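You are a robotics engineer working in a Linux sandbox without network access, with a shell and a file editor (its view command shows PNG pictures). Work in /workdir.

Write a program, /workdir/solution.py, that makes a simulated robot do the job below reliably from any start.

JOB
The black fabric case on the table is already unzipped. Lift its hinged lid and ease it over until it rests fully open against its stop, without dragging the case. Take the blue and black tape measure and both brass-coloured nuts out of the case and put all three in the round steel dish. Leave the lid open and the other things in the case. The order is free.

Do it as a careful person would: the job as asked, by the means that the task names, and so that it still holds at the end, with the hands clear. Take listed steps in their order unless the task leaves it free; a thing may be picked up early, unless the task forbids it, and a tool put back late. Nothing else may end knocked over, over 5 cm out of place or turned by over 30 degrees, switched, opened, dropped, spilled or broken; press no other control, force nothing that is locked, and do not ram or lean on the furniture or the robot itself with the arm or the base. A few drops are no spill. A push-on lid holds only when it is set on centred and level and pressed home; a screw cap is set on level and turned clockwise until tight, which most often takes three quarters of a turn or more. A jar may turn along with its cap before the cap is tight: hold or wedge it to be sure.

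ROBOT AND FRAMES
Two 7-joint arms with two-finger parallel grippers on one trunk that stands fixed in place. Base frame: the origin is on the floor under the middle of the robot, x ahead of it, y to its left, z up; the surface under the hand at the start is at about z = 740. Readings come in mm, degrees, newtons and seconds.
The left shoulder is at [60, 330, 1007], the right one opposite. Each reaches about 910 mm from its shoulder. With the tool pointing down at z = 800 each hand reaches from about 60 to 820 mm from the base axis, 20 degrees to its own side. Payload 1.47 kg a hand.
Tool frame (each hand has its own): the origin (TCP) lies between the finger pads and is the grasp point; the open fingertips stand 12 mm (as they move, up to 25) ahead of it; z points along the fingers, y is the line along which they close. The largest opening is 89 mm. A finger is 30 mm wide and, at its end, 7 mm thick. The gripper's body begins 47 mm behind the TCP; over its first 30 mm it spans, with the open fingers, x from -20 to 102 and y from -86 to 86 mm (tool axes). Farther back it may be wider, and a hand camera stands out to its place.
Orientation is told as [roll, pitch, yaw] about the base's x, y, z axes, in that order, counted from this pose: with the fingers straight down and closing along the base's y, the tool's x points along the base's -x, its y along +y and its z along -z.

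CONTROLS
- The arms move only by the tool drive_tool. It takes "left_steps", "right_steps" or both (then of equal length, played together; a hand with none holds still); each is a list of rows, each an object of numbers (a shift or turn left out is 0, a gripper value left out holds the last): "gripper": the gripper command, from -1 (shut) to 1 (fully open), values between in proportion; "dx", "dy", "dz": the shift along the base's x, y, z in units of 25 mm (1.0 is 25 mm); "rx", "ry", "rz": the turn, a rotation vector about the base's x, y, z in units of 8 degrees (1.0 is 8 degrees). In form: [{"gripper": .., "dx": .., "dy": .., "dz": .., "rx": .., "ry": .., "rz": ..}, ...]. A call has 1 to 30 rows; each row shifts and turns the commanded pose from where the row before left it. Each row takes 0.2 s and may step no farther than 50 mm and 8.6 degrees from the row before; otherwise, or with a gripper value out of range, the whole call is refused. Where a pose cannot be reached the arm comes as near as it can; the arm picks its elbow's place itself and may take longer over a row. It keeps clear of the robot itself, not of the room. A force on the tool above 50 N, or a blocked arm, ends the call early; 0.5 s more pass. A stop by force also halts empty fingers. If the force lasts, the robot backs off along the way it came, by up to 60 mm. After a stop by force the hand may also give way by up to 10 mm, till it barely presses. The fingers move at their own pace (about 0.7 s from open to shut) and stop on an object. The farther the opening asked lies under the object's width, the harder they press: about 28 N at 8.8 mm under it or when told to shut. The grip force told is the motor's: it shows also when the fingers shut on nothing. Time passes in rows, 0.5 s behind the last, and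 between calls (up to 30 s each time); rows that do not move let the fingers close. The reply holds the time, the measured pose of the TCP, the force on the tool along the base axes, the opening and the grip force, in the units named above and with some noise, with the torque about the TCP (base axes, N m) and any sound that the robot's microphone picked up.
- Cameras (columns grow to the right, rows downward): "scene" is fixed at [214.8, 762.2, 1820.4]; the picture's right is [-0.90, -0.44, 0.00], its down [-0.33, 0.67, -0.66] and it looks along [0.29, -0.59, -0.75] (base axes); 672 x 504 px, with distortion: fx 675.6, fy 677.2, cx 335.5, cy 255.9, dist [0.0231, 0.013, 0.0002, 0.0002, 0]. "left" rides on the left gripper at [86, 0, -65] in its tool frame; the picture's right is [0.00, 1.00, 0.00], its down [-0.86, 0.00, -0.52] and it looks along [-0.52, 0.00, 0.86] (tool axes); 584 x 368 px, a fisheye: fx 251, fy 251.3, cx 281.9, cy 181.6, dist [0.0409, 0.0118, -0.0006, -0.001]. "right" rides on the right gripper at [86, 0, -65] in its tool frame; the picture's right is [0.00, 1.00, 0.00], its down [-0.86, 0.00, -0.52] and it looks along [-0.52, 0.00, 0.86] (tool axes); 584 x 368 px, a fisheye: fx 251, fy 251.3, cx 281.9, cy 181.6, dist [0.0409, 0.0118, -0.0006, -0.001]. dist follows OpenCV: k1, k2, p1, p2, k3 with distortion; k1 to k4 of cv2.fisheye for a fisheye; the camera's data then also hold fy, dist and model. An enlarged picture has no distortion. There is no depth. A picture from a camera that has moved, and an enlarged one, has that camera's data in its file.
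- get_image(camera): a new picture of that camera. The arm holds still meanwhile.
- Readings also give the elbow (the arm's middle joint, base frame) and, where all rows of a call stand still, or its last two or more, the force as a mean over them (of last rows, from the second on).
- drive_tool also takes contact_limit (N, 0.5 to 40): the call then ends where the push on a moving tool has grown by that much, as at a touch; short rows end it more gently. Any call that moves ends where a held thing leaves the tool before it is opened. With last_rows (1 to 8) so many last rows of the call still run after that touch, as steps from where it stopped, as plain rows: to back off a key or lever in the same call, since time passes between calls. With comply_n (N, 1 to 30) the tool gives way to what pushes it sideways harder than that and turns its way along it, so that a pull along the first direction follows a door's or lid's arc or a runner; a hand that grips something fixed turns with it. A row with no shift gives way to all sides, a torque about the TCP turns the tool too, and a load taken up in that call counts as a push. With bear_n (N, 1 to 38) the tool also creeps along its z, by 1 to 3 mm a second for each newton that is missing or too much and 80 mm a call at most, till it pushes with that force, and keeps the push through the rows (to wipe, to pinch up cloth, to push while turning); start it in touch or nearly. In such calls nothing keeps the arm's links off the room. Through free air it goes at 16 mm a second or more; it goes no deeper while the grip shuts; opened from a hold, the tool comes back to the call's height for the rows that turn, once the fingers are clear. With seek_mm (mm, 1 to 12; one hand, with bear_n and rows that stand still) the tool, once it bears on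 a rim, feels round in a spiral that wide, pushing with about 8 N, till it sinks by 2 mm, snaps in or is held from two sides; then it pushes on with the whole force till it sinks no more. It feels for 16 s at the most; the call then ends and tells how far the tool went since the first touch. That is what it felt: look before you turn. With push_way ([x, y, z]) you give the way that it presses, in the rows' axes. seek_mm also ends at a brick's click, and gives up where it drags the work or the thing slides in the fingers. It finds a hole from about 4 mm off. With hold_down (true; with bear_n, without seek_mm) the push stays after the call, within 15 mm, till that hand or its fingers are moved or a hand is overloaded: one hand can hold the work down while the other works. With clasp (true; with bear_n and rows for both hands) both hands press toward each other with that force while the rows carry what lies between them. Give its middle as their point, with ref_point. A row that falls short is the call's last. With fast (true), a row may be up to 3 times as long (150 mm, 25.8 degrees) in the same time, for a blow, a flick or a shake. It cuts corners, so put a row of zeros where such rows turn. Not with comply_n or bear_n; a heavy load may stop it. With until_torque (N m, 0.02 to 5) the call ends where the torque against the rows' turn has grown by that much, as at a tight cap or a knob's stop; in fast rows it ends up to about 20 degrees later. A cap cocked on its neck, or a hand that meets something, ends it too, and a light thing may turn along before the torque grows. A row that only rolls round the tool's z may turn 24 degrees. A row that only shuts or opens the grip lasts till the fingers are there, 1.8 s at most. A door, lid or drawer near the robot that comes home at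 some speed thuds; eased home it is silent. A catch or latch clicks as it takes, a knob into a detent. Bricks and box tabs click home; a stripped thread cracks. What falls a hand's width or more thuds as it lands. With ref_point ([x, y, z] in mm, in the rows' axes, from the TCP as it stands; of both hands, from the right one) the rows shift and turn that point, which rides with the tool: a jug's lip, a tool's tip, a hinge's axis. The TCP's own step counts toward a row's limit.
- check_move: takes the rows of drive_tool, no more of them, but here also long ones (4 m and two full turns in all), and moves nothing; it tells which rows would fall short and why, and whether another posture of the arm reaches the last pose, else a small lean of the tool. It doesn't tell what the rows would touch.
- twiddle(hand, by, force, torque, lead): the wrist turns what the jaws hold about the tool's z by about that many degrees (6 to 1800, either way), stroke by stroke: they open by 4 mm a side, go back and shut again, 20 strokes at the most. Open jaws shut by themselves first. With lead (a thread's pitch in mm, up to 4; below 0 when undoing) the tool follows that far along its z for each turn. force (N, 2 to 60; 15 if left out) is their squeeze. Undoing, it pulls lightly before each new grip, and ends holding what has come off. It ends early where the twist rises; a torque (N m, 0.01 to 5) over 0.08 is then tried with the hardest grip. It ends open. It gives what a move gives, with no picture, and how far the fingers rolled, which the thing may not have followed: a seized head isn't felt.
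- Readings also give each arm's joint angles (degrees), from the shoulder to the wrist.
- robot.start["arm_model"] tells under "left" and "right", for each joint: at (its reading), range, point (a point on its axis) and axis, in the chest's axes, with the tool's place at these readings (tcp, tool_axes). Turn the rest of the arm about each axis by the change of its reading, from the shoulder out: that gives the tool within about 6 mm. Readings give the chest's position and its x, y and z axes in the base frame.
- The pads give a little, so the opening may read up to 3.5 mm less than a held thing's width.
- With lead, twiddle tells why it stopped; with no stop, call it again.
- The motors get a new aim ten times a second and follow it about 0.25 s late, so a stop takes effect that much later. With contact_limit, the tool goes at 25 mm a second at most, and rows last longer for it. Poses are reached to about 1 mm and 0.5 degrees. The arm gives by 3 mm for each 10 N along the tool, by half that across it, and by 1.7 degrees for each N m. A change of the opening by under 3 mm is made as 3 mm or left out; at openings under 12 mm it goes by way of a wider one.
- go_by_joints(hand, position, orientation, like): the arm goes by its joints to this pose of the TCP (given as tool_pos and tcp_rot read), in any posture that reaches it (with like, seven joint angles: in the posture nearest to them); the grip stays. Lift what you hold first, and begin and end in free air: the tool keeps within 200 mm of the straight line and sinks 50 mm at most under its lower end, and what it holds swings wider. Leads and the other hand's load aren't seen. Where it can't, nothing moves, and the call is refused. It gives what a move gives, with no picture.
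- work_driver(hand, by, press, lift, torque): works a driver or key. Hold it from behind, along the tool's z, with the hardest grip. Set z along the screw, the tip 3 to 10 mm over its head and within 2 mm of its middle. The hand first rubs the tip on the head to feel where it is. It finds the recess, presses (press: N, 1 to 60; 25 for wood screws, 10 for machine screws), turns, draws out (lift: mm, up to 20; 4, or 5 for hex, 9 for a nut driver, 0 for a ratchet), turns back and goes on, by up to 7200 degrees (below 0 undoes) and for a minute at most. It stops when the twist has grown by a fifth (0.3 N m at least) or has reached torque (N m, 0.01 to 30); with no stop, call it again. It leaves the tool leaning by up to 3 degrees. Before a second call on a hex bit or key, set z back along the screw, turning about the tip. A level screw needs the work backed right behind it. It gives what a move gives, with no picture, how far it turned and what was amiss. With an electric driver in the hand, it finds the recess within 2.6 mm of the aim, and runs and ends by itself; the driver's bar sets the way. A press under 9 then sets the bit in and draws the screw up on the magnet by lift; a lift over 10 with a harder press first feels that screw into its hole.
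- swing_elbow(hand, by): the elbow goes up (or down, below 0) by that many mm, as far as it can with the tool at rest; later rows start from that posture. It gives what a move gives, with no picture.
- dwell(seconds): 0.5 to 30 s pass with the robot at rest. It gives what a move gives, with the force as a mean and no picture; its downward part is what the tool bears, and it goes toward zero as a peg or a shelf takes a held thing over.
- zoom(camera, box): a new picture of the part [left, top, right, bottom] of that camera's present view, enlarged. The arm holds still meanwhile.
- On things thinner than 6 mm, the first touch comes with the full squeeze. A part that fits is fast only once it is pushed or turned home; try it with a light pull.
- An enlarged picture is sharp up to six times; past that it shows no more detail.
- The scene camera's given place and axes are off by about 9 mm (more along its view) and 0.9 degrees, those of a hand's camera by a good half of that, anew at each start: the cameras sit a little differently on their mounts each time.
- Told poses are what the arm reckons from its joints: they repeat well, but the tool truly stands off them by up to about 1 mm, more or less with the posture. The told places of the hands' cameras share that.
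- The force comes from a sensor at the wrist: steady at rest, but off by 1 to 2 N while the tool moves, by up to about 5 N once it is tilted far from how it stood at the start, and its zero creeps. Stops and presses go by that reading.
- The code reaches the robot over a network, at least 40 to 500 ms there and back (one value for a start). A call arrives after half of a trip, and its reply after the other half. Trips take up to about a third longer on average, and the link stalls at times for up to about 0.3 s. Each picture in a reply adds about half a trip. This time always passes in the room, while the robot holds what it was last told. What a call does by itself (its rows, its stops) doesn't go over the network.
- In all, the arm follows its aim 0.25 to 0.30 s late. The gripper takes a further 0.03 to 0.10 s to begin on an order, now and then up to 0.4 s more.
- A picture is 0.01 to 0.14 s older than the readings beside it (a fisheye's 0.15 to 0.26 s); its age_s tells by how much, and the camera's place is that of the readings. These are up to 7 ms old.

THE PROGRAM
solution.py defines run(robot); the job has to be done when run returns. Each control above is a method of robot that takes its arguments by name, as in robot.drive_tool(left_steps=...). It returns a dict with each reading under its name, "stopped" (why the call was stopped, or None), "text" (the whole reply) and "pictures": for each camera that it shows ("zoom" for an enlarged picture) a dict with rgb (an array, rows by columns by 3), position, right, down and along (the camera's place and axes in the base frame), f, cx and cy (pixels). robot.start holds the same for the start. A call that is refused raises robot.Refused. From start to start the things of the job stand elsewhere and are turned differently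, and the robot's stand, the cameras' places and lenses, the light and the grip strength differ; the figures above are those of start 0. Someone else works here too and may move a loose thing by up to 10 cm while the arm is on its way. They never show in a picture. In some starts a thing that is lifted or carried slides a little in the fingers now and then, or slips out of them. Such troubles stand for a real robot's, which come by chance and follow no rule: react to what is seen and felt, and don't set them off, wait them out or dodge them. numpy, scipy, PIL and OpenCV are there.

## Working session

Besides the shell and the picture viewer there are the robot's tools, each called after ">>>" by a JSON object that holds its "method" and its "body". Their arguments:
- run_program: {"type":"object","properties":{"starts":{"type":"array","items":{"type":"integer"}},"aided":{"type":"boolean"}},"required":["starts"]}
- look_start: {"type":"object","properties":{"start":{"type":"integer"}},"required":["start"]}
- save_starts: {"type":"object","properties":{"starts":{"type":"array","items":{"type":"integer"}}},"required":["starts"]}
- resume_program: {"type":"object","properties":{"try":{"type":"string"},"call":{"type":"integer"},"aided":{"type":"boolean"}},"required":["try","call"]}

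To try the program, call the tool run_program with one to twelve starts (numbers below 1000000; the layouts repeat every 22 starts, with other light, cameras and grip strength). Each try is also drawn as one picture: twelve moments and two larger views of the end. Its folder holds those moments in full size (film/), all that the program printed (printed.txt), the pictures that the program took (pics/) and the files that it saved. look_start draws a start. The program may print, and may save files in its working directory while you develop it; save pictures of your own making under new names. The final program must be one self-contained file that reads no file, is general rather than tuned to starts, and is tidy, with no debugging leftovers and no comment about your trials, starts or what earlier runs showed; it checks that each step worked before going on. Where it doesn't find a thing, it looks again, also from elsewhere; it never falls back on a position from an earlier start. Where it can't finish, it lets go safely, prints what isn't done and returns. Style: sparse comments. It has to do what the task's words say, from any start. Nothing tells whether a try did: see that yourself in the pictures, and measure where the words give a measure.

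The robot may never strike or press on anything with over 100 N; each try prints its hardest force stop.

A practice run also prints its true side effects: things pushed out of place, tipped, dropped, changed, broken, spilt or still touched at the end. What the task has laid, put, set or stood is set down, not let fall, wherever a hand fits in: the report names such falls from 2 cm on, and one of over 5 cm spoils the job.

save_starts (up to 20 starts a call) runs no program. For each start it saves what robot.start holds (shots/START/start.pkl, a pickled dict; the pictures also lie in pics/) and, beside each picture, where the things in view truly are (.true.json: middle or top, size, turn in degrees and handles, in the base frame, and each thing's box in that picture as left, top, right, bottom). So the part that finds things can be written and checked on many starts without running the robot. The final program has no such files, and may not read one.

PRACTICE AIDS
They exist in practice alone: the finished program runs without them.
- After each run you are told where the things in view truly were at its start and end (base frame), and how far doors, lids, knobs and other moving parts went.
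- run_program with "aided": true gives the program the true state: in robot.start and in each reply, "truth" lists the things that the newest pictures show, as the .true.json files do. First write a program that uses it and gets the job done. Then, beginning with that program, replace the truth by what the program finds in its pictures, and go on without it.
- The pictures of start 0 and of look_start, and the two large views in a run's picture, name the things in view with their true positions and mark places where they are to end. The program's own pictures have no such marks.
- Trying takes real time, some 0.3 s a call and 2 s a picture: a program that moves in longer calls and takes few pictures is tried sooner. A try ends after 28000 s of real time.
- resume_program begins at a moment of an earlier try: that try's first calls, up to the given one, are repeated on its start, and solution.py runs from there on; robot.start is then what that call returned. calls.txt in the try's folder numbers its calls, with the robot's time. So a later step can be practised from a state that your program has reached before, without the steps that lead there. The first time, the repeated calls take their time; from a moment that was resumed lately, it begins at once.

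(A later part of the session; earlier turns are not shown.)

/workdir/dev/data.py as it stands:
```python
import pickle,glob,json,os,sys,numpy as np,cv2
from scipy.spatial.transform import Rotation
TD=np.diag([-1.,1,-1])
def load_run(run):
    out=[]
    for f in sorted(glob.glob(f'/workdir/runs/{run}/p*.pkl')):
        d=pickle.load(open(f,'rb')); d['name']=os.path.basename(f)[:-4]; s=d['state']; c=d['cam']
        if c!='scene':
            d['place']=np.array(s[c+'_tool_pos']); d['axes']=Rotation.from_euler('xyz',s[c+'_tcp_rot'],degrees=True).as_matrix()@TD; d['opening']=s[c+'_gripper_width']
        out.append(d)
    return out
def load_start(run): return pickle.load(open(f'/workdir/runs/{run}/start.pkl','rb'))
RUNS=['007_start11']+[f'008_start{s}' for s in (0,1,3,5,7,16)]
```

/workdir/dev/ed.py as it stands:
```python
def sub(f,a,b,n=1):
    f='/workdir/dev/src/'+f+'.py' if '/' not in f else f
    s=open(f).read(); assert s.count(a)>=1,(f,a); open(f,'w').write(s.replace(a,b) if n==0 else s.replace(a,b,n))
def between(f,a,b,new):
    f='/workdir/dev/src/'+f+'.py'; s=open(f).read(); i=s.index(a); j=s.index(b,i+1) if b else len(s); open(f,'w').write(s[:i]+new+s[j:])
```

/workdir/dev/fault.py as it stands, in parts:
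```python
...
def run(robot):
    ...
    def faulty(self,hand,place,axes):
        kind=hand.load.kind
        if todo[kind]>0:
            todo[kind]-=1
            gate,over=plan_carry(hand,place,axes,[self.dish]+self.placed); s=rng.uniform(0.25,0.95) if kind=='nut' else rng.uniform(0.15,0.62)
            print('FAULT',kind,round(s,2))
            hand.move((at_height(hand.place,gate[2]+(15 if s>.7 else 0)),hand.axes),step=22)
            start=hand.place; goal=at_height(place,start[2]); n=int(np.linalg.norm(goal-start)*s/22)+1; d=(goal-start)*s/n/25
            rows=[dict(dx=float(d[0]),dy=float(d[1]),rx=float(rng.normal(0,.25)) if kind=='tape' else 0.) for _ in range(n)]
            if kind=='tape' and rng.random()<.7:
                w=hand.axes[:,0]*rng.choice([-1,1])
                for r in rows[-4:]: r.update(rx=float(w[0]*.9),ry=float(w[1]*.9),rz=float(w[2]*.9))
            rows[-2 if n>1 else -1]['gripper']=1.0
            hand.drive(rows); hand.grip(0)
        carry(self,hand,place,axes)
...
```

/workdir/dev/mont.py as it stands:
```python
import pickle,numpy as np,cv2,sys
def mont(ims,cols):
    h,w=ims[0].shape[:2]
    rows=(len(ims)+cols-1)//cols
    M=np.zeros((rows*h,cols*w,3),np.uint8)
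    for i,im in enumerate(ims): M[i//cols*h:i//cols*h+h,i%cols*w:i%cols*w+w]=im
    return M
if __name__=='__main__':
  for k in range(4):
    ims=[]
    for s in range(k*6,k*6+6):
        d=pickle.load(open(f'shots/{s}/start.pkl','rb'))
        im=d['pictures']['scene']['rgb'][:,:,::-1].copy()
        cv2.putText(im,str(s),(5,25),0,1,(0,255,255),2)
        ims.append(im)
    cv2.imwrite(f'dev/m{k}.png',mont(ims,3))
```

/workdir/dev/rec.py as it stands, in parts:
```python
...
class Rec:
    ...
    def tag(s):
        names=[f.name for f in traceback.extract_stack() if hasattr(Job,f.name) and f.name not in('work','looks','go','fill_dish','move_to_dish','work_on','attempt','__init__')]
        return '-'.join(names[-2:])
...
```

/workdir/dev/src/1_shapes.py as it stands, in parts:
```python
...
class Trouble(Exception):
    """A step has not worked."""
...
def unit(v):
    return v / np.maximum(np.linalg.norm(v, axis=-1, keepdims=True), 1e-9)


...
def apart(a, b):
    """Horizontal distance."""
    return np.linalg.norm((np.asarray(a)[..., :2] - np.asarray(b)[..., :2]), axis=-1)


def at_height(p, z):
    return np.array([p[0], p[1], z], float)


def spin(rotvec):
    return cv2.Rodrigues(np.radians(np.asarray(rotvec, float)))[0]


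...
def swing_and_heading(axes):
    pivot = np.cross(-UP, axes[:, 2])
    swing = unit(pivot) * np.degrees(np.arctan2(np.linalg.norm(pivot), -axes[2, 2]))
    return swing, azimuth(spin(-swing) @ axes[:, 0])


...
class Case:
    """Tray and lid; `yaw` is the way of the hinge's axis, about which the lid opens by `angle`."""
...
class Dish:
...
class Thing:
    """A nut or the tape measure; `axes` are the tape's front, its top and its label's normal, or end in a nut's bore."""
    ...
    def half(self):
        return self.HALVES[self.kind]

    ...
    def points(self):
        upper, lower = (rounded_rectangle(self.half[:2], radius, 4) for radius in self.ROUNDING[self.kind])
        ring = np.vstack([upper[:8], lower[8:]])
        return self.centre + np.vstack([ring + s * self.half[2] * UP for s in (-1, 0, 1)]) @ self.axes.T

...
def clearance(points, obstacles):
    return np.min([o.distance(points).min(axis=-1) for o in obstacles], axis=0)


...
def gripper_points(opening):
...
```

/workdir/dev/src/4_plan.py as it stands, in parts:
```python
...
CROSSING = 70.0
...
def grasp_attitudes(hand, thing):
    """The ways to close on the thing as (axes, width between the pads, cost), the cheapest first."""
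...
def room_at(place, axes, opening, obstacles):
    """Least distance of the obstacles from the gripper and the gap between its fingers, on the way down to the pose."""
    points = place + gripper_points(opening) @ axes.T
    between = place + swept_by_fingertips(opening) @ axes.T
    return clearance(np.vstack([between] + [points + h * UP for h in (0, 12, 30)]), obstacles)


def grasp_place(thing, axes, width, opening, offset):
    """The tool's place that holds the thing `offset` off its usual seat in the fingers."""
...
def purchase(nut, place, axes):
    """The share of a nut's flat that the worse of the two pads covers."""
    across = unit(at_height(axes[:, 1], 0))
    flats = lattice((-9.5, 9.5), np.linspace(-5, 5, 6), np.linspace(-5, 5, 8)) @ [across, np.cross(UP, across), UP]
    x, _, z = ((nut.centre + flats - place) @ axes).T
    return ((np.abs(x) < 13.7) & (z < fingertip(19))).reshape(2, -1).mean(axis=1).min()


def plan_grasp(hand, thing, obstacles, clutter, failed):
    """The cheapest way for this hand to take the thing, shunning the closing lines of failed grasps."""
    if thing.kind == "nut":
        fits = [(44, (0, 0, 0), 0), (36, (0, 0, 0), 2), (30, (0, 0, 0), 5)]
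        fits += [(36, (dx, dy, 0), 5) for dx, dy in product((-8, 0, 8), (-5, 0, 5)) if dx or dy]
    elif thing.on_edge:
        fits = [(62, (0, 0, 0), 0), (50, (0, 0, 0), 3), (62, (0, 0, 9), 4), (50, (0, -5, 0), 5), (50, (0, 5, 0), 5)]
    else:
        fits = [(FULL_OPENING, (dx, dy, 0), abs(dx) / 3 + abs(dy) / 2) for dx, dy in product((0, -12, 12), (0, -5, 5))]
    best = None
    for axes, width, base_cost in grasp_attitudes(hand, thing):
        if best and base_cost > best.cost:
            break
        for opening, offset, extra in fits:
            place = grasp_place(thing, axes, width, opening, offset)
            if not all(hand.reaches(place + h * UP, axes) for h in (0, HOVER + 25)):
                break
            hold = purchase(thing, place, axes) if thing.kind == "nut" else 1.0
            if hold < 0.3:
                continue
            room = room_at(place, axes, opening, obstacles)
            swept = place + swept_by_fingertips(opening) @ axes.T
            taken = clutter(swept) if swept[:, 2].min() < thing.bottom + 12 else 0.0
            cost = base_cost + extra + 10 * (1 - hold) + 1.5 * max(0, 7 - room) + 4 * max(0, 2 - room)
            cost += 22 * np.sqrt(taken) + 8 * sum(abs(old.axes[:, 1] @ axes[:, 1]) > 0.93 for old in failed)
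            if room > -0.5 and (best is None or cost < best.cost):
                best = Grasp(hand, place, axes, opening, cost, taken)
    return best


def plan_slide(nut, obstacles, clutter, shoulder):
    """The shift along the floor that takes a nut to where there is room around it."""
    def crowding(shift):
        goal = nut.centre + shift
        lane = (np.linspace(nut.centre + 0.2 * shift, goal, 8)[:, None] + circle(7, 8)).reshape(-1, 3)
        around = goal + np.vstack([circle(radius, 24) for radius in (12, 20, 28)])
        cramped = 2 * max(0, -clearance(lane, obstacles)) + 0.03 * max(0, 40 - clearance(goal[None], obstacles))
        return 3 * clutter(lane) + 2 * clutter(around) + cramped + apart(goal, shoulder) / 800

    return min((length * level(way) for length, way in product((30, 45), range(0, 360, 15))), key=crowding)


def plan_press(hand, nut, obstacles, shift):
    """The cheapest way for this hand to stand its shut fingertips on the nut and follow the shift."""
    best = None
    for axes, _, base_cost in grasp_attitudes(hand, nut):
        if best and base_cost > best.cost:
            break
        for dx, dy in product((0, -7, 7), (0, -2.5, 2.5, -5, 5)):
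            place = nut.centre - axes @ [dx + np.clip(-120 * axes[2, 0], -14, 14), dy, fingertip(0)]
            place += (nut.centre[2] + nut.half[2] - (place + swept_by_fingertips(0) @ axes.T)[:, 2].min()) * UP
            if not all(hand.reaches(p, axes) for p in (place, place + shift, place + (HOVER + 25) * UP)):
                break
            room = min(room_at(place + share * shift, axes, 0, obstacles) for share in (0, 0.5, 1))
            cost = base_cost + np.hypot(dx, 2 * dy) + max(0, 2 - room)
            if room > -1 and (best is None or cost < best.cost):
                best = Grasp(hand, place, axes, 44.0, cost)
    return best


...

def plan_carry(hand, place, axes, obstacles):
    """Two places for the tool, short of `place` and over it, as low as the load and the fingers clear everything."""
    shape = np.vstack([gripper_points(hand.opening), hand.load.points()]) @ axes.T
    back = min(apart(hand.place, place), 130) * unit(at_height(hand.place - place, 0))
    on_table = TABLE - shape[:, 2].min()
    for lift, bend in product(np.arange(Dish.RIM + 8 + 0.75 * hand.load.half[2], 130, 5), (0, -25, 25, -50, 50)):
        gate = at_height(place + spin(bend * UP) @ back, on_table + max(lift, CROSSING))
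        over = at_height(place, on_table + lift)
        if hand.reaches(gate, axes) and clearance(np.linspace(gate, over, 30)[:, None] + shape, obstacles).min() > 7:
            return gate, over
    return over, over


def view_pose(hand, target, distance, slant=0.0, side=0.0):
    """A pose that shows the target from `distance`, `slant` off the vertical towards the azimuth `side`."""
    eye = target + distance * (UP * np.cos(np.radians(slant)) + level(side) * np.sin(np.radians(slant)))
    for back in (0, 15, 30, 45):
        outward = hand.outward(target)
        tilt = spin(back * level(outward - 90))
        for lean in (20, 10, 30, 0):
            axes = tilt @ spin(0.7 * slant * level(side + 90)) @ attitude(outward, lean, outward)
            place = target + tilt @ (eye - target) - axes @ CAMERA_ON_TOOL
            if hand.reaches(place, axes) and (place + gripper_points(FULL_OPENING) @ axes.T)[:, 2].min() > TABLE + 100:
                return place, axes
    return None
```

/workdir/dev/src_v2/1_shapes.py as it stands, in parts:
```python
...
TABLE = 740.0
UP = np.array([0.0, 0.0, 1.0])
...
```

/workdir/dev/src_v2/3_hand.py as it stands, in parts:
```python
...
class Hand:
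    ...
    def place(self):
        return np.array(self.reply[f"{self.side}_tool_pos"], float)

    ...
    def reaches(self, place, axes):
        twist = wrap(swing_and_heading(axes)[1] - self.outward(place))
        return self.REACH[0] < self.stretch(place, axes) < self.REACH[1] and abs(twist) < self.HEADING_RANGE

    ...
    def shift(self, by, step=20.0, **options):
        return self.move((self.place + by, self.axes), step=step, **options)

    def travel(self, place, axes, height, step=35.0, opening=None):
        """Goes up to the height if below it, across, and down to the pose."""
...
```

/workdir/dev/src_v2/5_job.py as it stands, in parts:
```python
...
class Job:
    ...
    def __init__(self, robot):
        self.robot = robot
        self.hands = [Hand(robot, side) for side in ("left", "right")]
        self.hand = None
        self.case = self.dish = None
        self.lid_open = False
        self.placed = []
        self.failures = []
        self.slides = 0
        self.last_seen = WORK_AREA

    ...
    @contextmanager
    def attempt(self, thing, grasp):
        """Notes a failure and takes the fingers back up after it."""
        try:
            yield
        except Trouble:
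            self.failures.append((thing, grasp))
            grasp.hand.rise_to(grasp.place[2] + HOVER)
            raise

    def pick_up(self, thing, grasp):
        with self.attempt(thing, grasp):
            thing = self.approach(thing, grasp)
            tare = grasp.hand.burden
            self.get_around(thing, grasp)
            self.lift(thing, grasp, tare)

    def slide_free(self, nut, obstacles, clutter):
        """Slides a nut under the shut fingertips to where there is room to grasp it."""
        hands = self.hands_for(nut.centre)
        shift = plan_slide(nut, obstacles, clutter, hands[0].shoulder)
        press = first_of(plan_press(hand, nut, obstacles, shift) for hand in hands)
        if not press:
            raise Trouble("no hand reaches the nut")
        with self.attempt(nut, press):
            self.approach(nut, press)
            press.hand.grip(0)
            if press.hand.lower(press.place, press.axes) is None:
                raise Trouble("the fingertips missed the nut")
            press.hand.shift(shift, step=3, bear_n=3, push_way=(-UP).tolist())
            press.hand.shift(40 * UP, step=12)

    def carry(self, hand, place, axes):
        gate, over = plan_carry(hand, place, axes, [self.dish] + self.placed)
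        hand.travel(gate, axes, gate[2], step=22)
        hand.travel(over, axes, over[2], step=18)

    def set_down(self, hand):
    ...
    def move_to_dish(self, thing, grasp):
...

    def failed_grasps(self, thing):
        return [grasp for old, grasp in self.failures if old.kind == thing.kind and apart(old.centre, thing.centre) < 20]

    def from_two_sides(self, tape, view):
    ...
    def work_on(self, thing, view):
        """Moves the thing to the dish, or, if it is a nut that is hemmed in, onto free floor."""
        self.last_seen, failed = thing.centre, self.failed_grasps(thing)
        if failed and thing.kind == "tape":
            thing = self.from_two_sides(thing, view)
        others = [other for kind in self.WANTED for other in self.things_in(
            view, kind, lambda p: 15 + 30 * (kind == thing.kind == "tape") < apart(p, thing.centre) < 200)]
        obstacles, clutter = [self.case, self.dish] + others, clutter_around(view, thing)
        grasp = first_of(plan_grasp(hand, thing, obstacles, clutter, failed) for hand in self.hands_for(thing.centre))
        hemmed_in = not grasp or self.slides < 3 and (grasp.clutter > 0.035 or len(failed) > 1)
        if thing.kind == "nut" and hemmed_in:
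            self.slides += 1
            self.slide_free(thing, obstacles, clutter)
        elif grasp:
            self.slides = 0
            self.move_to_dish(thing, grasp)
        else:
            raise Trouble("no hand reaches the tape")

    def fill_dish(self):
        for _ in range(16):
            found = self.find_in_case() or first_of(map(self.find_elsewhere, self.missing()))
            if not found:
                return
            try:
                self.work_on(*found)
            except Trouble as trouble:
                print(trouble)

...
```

```bash
cd /workdir/dev; python3 - <<'P'
from ed import *
sub('4_plan','''        fits += [(36, (dx, dy, 0), 5) for dx, dy in product((-8, 0, 8), (-5, 0, 5)) if dx or dy]
''','''        fits += [(36, (dx, dy, 0), 5) for dx, dy in product((-8, 0, 8), (-5, 0, 5)) if dx or dy]
        fits += [(36, (dx, 0, 0), 9) for dx in (-13, 13)]
''')
sub('4_plan','product((30, 45), range(0, 360, 15))','product((25, 35), range(0, 360, 15))')
sub('4_plan','''    """The cheapest way for this hand to stand its shut fingertips on the nut and follow the shift."""
    best = None
''','''    """The cheapest way for this hand to stand its shut fingertips on the nut and follow the shift.

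    They bear behind the nut's middle, or it would tip over.
    """
    heel = nut.centre - 5 * unit(shift)
    best = None
''')
sub('4_plan','place = nut.centre - axes @ [dx + np.clip(-120','place = heel - axes @ [dx + np.clip(-120')
P
cat > t_edge.py <<'P'
from lib import *
import time
for f in ('3_hand','4_plan'): exec(open(f'src/{f}.py').read())
st=load_start('014_start3')
class R: start=st
H=[Hand(R,s) for s in ('left','right')]
case=Case(768,138,12,170); dish=Dish(400,100)
for p in ([736,52],[824,85],[829,111],[880,130],[700,200],[650,60]):
    nut=Thing('nut',np.array([*p,748.5]),np.eye(3))
    for h in H:
        t=time.time(); g=plan_grasp(h,nut,[case,dish],lambda s:0.0,[])
        print(p,h.side,g and (g.place.round(1),np.round(swing_and_heading(g.axes)[0]),round(swing_and_heading(g.axes)[1]),g.opening,round(g.cost,1)),round(time.time()-t,1))
        if g: break
P
python3 t_edge.py
```

```text
[736, 52] left None 3.2
[736, 52] right None 1.5
[824, 85] left None 1.0
[824, 85] right None 0.1
[829, 111] left (array([826.4, 113.7, 773.3]), array([-20., -19.,   0.]), -46, 44, np.float64(12.0)) 0.3
[880, 130] left (array([869.5, 126.9, 772.6]), array([ 13., -46.,   0.]), 16, 44, np.float64(21.7)) 0.2
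[700, 200] left (array([704.1, 187.7, 769.4]), array([ 0., -0.,  0.]), -71, 36, np.float64(32.9)) 4.9
[650, 60] left None 5.0
[650, 60] right None 4.2
```

```bash
cd /workdir/dev; cat > t_edge2.py <<'P'
exec(open('t_edge.py').read().split('for p in')[0])
h=H[0]
for p in ([736,52],[737,55]):
  nut=Thing('nut',np.array([*p,748.5]),np.eye(3)); out=[]
  for axes,width,c in grasp_attitudes(h,nut):
    for off in ((13,0,0),(-13,0,0),(8,0,0),(-8,0,0)):
        place=grasp_place(nut,axes,width,36,off)
        if not all(h.reaches(place+k*UP,axes) for k in (0,100)): continue
        out.append((round(room_at(place,axes,36,[case,dish]),1),round(purchase(nut,place,axes),2),off,np.round(swing_and_heading(axes)[0]).tolist(),round(swing_and_heading(axes)[1])))
  out.sort(reverse=True); print(*out[:6],sep='\n'); print(*[o for o in out if o[1]>.2][:6],sep='\n'); print()
P
python3 t_edge2.py
```

```text
(np.float64(0.8), np.float64(0.0), (13, 0, 0), [-50.0, -12.0, 0.0], -97)
(np.float64(0.8), np.float64(0.0), (-13, 0, 0), [-50.0, -12.0, 0.0], 83)
(np.float64(-0.1), np.float64(0.0), (13, 0, 0), [-46.0, -12.0, 0.0], -97)
(np.float64(-0.1), np.float64(0.0), (-13, 0, 0), [-46.0, -12.0, 0.0], 83)
(np.float64(-1.0), np.float64(0.0), (13, 0, 0), [-42.0, -13.0, 0.0], -97)
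(np.float64(-1.0), np.float64(0.0), (8, 0, 0), [-50.0, -12.0, 0.0], -97)
(np.float64(-3.2), np.float64(0.42), (8, 0, 0), [-5.0, -5.0, 0.0], -97)
(np.float64(-3.2), np.float64(0.42), (-8, 0, 0), [-5.0, -5.0, 0.0], 83)
(np.float64(-3.3), np.float64(0.27), (13, 0, 0), [-9.0, -5.0, 0.0], -97)
(np.float64(-3.3), np.float64(0.27), (-13, 0, 0), [-9.0, -5.0, 0.0], 83)
(np.float64(-3.4), np.float64(0.54), (13, 0, 0), [-6.0, -5.0, 0.0], -52)
(np.float64(-3.4), np.float64(0.48), (13, 0, 0), [-10.0, -7.0, 0.0], -52)

(np.float64(2.7), np.float64(0.0), (13, 0, 0), [-50.0, -12.0, 0.0], -97)
(np.float64(2.1), np.float64(0.0), (-13, 0, 0), [-50.0, -12.0, 0.0], 83)
(np.float64(1.6), np.float64(0.0), (13, 0, 0), [-46.0, -12.0, 0.0], -97)
(np.float64(1.5), np.float64(0.12), (13, 0, 0), [2.0, -12.0, 0.0], -82)
(np.float64(1.5), np.float64(0.12), (-13, 0, 0), [2.0, -12.0, 0.0], 98)
(np.float64(1.5), np.float64(0.0), (13, 0, 0), [2.0, -18.0, 0.0], -82)
(np.float64(-0.7), np.float64(0.27), (13, 0, 0), [-3.0, -6.0, 0.0], -82)
(np.float64(-0.7), np.float64(0.27), (-13, 0, 0), [-3.0, -6.0, 0.0], 98)
(np.float64(-2.9), np.float64(0.27), (13, 0, 0), [-7.0, -7.0, 0.0], -82)
(np.float64(-2.9), np.float64(0.27), (-13, 0, 0), [-7.0, -7.0, 0.0], 98)
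(np.float64(-3.1), np.float64(0.21), (-8, 0, 0), [-1.0, -13.0, 0.0], 68)
(np.float64(-3.2), np.float64(0.38), (8, 0, 0), [-16.0, -12.0, 0.0], -52)
```

```bash
cd /workdir/dev; python3 - <<'P'
from ed import *
sub('4_plan','''        fits += [(36, (dx, 0, 0), 9) for dx in (-13, 13)]
''','')
sub('4_plan','> 0.93 for old in failed)','> 0.93 for old in failed if old)')
between('4_plan','def plan_carry','def view_pose','''def plan_carry(hand, place, axes, dish, placed):
    """Places for the tool that end over `place`, as low as the load and the fingers clear everything."""
    shape = np.vstack([gripper_points(hand.opening), hand.load.points()]) @ axes.T
    back = min(apart(hand.place, place), 130) * unit(at_height(hand.place - place, 0))
    on_table = TABLE - shape[:, 2].min()
    for lift, bend in product(np.arange(Dish.RIM + 8 + 0.75 * hand.load.half[2], 130, 5), (0, -25, 25, -50, 50)):
        over = at_height(place, on_table + lift)
        line = np.linspace(over + spin(bend * UP) @ back, over, 30)
        gate = at_height(line[0], on_table + max(lift, CROSSING))
        rim = line[np.argmax(apart(line + axes @ hand.load.centre, dish.origin) < Dish.RIM_RADIUS)]
        if hand.reaches(gate, axes) and clearance(line[:, None] + shape, [dish] + placed).min() > 7:
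            return [gate, rim, over]
    return [over]


''')
sub('5_job','''        gate, over = plan_carry(hand, place, axes, [self.dish] + self.placed)
        hand.travel(gate, axes, gate[2], step=22)
        hand.travel(over, axes, over[2], step=18)
''','''        for stop in plan_carry(hand, place, axes, self.dish, self.placed):
            hand.travel(stop, axes, stop[2], step=20)
''')
sub('5_job','self.failures = []','self.tries = []')
sub('5_job','''    def attempt(self, thing, grasp):
        """Notes a failure and takes the fingers back up after it."""
        try:
            yield
        except Trouble:
            self.failures.append((thing, grasp))
''','''    def backing_off(self, grasp):
        """Takes the fingers back up after a failure."""
        try:
            yield
        except Trouble:
''')
sub('5_job','self.attempt(thing, grasp)','self.backing_off(grasp)')
sub('5_job','self.attempt(nut, press)','self.backing_off(press)')
sub('5_job','''    def failed_grasps(self, thing):
        return [grasp for old, grasp in self.failures if''','''    def failed_grasps(self, thing):
        """The planned grasps, or None, of all tries that have left the thing where it is."""
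        return [grasp for old, grasp in self.tries if''')
between('5_job','        hemmed_in = not grasp','    def fill_dish','''        self.tries.append((thing, grasp))
        hemmed_in = not grasp or grasp.clutter > 0.035 or len(failed) > 2
        if thing.kind == "nut" and hemmed_in and self.slides < 3:
            self.slides += 1
            self.slide_free(thing, obstacles, clutter)
        elif grasp:
            self.slides = 0
            self.move_to_dish(thing, grasp)
        else:
            raise Trouble(f"no hand can grasp the {thing.kind}")

''')
sub('/workdir/dev/fault.py','gate,over=plan_carry(hand,place,axes,[self.dish]+self.placed)','gate=plan_carry(hand,place,axes,self.dish,self.placed)[0]')
sub('/workdir/dev/rec.py',"'attempt'","'backing_off'")
P
grep -n "slides" src/5_job.py; ./build.sh rec.py fault2.py
```

```text
17:        self.slides = 0
377:        if thing.kind == "nut" and hemmed_in and self.slides < 3:
378:            self.slides += 1
381:            self.slides = 0
1660 lines
```

>>> {"method": "run_program", "body": {"starts": [3,18,19,5], "aided": true}}

```text
start 3: the program ran to its end; ended at 601 s after 381 calls; force stops 0; side effects: spoke key was pushed out of place; picture: runs/015_start3/film.png
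truly, at the start (base frame, mm): case lid middle [776.0, 98.0, 845.0], turned to 49.6 degrees (shut 0.0, open 170.0); tape measure middle [785.0, 139.0, 776.0], turned 10.0 degrees; parts dish middle [377.0, 166.0, 761.0], turned -115.0 degrees; axle nut middle [755.0, 176.0, 748.0], turned -90.0 degrees; axle nut middle [761.0, 100.0, 748.0], turned -70.0 degrees
truly, at the end (base frame, mm): case lid middle [810.0, -43.0, 774.0], turned to 170.0 degrees (shut 0.0, open 170.0); tape measure middle [368.0, 144.0, 787.0], turned -27.0 degrees; parts dish middle [377.0, 166.0, 761.0], turned -115.0 degrees; axle nut middle [411.0, 175.0, 759.0], turned -132.0 degrees; axle nut middle [375.0, 206.0, 759.0], turned -71.0 degrees; plus key middle [616.0, 346.0, 785.0], slid to -0.0 (shut 0.0, open 2.0); power key middle [603.0, 344.0, 771.0], slid to -0.0 (shut 0.0, open 2.0); minus key middle [590.0, 342.0, 757.0], slid to -0.0 (shut 0.0, open 2.0); display lead middle [623.0, 439.0, 752.0]; handlebar display middle [633.0, 319.0, 767.0], turned -90.0 degrees
truly, parts that move: case lid turns from 0 (shut) to 170 (open) degrees: 49.6 at the start, 49.6 to 170 on the way, 170 at the end; minus key slides from 0 (shut) to 2 (open) mm: -0 at the start, -0 to -0 on the way, -0 at the end; power key slides from 0 (shut) to 2 (open) mm: -0 at the start, -0 to -0 on the way, -0 at the end; plus key slides from 0 (shut) to 2 (open) mm: -0 at the start, -0 to -0 on the way, -0 at the end; right clamp screw turns from 0 (shut) to 360 (open) degrees: -0 at the start, -0 to -0 on the way, -0 at the end; zip slider slides from 0 (shut) to 197 (open) mm: 197 at the start, 197 to 197.1 on the way, 197.1 at the end; right clamp band turns from 0 (shut) to 15 (open) degrees: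 0 at the start, 0 to 0 on the way, 0 at the end; left clamp screw turns from 0 (shut) to 360 (open) degrees: 0 at the start, 0 to 0 on the way, 0 at the end
the nut is not where it was
FAULT on [831. 109. 740.]
the nut slipped out of the fingers
FAULT hex [706. 109. 740.]
the nut slipped out of the fingers
FAULT keywall [825.  84. 740.]
the nut slipped out of the fingers
FAULT disc [821. 156. 740.]
the nut slipped out of the fingers
Done: the lid is open and all three things are in the dish.

start 18: the program ran to its end; ended at 864 s after 500 calls; force stops 0; side effects: none; picture: runs/015_start18/film.png
truly, at the start (base frame, mm): case lid middle [726.0, 98.0, 845.0], turned to 49.6 degrees (shut 0.0, open 170.0); tape measure middle [735.0, 139.0, 776.0], turned 10.0 degrees; parts dish middle [269.0, -75.0, 761.0], turned 74.0 degrees; axle nut middle [705.0, 176.0, 748.0], turned -90.0 degrees; axle nut middle [711.0, 100.0, 748.0], turned -70.0 degrees
truly, at the end (base frame, mm): case lid middle [764.0, -55.0, 774.0], turned to 170.0 degrees (shut 0.0, open 170.0); tape measure middle [247.0, -86.0, 787.0], turned -63.0 degrees; parts dish middle [269.0, -75.0, 761.0], turned 74.0 degrees; axle nut middle [301.0, -36.0, 759.0], turned 106.0 degrees; axle nut middle [297.0, -77.0, 759.0], turned -78.0 degrees; plus key middle [566.0, 346.0, 785.0], slid to -0.0 (shut 0.0, open 2.0); power key middle [553.0, 344.0, 771.0], slid to -0.0 (shut 0.0, open 2.0); minus key middle [540.0, 342.0, 757.0], slid to -0.0 (shut 0.0, open 2.0); display lead middle [573.0, 439.0, 752.0]; handlebar display middle [583.0, 319.0, 767.0], turned -90.0 degrees; throttle grip middle [655.0, 431.0, 760.0], turned to -0.0 degrees (shut 0.0, open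 65.0)
truly, parts that move: case lid turns from 0 (shut) to 170 (open) degrees: 49.6 at the start, 49.6 to 170 on the way, 170 at the end; throttle grip turns from 0 (shut) to 65 (open) degrees: -0 at the start, -0 to -0 on the way, -0 at the end; zip slider slides from 0 (shut) to 197 (open) mm: 197 at the start, 197 to 197 on the way, 197 at the end; right clamp screw turns from 0 (shut) to 360 (open) degrees: -0 at the start, -0 to -0 on the way, -0 at the end; right clamp band turns from 0 (shut) to 15 (open) degrees: 0 at the start, 0 to 0 on the way, 0 at the end; plus key slides from 0 (shut) to 2 (open) mm: -0 at the start, -0 to -0 on the way, -0 at the end; power key slides from 0 (shut) to 2 (open) mm: -0 at the start, -0 to -0 on the way, -0 at the end; minus key slides from 0 (shut) to 2 (open) mm: -0 at the start, -0 to -0 on the way, -0 at the end
FAULT keywall [768.  85. 740.]
the nut slipped out of the fingers
FAULT on [778. 109. 740.]
the nut slipped out of the fingers
the fingers did not close on the nut alone
FAULT key [791.  82. 740.]
the nut slipped out of the fingers
FAULT corner [600. 172. 740.]
the nut slipped out of the fingers
the nut slipped out of the fingers
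the nut slipped out of the fingers
the nut slipped out of the fingers
the fingers did not close on the nut alone
the fingers did not close on the nut alone
the nut slipped out of the fingers
Done: the lid is open and all three things are in the dish.

start 19: the program ran to its end; ended at 605 s after 388 calls; force stops 0; side effects: kit hex key was pushed out of place; picture: runs/015_start19/film.png
truly, at the start (base frame, mm): case lid middle [776.0, 99.0, 845.0], turned to 49.6 degrees (shut 0.0, open 170.0); tape measure middle [785.0, 140.0, 776.0], turned 10.0 degrees; parts dish middle [352.0, 20.0, 761.0], turned 72.0 degrees; axle nut middle [755.0, 176.0, 748.0], turned -90.0 degrees; axle nut middle [761.0, 101.0, 748.0], turned -70.0 degrees; plus key middle [616.0, 346.0, 785.0], slid to -0.0 (shut 0.0, open 2.0); power key middle [603.0, 344.0, 771.0], slid to -0.0 (shut 0.0, open 2.0); handlebar display middle [633.0, 319.0, 767.0], turned -90.0 degrees; minus key middle [590.0, 343.0, 757.0], slid to -0.0 (shut 0.0, open 2.0)
truly, at the end (base frame, mm): case lid middle [818.0, -38.0, 774.0], turned to 170.0 degrees (shut 0.0, open 170.0); tape measure middle [334.0, 6.0, 787.0], turned -47.0 degrees; parts dish middle [352.0, 20.0, 761.0], turned 72.0 degrees; axle nut middle [382.0, 14.0, 759.0], turned -33.0 degrees; axle nut middle [358.0, 52.0, 759.0], turned 28.0 degrees; plus key middle [616.0, 346.0, 785.0], slid to -0.0 (shut 0.0, open 2.0); power key middle [603.0, 344.0, 771.0], slid to -0.0 (shut 0.0, open 2.0); minus key middle [590.0, 343.0, 757.0], slid to -0.0 (shut 0.0, open 2.0); display lead middle [623.0, 439.0, 752.0]; handlebar display middle [633.0, 319.0, 767.0], turned -90.0 degrees
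truly, parts that move: case lid turns from 0 (shut) to 170 (open) degrees: 49.6 at the start, 49.6 to 170 on the way, 170 at the end; plus key slides from 0 (shut) to 2 (open) mm: -0 at the start, -0 to -0 on the way, -0 at the end; power key slides from 0 (shut) to 2 (open) mm: -0 at the start, -0 to -0 on the way, -0 at the end; minus key slides from 0 (shut) to 2 (open) mm: -0 at the start, -0 to -0 on the way, -0 at the end; right clamp screw turns from 0 (shut) to 360 (open) degrees: -0 at the start, -0 to -0 on the way, -0 at the end; zip slider slides from 0 (shut) to 197 (open) mm: 197 at the start, 197 to 197 on the way, 197 at the end; right clamp band turns from 0 (shut) to 15 (open) degrees: 0 at the start, 0 to 0 on the way, 0 at the end; left clamp screw turns from 0 (shut) to 360 (open) degrees: 0 at the start, 0 to 0 on the way, 0 at the end
FAULT keywall [824.  88. 740.]
the nut slipped out of the fingers
FAULT wall [760.  68. 740.]
the nut slipped out of the fingers
FAULT hex [694. 137. 740.]
the nut slipped out of the fingers
FAULT corner [641. 182. 740.]
the nut slipped out of the fingers
the nut slipped out of the fingers
Done: the lid is open and all three things are in the dish.

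start 5: the program ran to its end; ended at 449 s after 296 calls; force stops 0; side effects: none; picture: runs/015_start5/film.png
truly, at the start (base frame, mm): case lid middle [726.0, 98.0, 845.0], turned to 49.6 degrees (shut 0.0, open 170.0); tape measure middle [735.0, 139.0, 776.0], turned 10.0 degrees; parts dish middle [445.0, 78.0, 761.0], turned 175.0 degrees; axle nut middle [705.0, 176.0, 748.0], turned -90.0 degrees; axle nut middle [711.0, 100.0, 748.0], turned -70.0 degrees; plus key middle [566.0, 346.0, 785.0], slid to -0.0 (shut 0.0, open 2.0); power key middle [553.0, 344.0, 771.0], slid to -0.0 (shut 0.0, open 2.0); handlebar display middle [583.0, 319.0, 767.0], turned -90.0 degrees; minus key middle [540.0, 342.0, 757.0], slid to -0.0 (shut 0.0, open 2.0); display lead middle [573.0, 439.0, 752.0]; kit hex key middle [640.0, 121.0, 745.0], turned -70.0 degrees
truly, at the end (base frame, mm): case lid middle [766.0, -43.0, 774.0], turned to 170.0 degrees (shut 0.0, open 170.0); tape measure middle [431.0, 56.0, 787.0], turned -32.0 degrees; parts dish middle [445.0, 78.0, 761.0], turned 175.0 degrees; axle nut middle [473.0, 89.0, 759.0], turned -49.0 degrees; axle nut middle [434.0, 107.0, 764.0], turned 102.0 degrees; plus key middle [566.0, 346.0, 785.0], slid to -0.0 (shut 0.0, open 2.0); power key middle [553.0, 344.0, 771.0], slid to -0.0 (shut 0.0, open 2.0); minus key middle [540.0, 342.0, 757.0], slid to -0.0 (shut 0.0, open 2.0); display lead middle [573.0, 439.0, 752.0]; handlebar display middle [583.0, 319.0, 767.0], turned -90.0 degrees; throttle grip middle [655.0, 431.0, 760.0], turned to -0.0 degrees (shut 0.0, open 65.0)
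truly, parts that move: case lid turns from 0 (shut) to 170 (open) degrees: 49.6 at the start, 49.6 to 170 on the way, 170 at the end; plus key slides from 0 (shut) to 2 (open) mm: -0 at the start, -0 to -0 on the way, -0 at the end; power key slides from 0 (shut) to 2 (open) mm: -0 at the start, -0 to -0 on the way, -0 at the end; minus key slides from 0 (shut) to 2 (open) mm: -0 at the start, -0 to -0 on the way, -0 at the end; right clamp screw turns from 0 (shut) to 360 (open) degrees: -0 at the start, -0 to -0 on the way, -0 at the end; zip slider slides from 0 (shut) to 197 (open) mm: 197 at the start, 197 to 197 on the way, 197 at the end; right clamp band turns from 0 (shut) to 15 (open) degrees: 0 at the start, 0 to 0 on the way, 0 at the end; throttle grip turns from 0 (shut) to 65 (open) degrees: -0 at the start, -0 to -0 on the way, -0 at the end
FAULT keywall [765.  87. 740.]
the nut slipped out of the fingers
FAULT corner [588. 182. 740.]
the nut slipped out of the fingers
FAULT disc [749. 186. 740.]
the nut slipped out of the fingers
FAULT wall [733.  74. 740.]
the nut slipped out of the fingers
the fingers did not close on the nut alone
Done: the lid is open and all three things are in the dish.
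```

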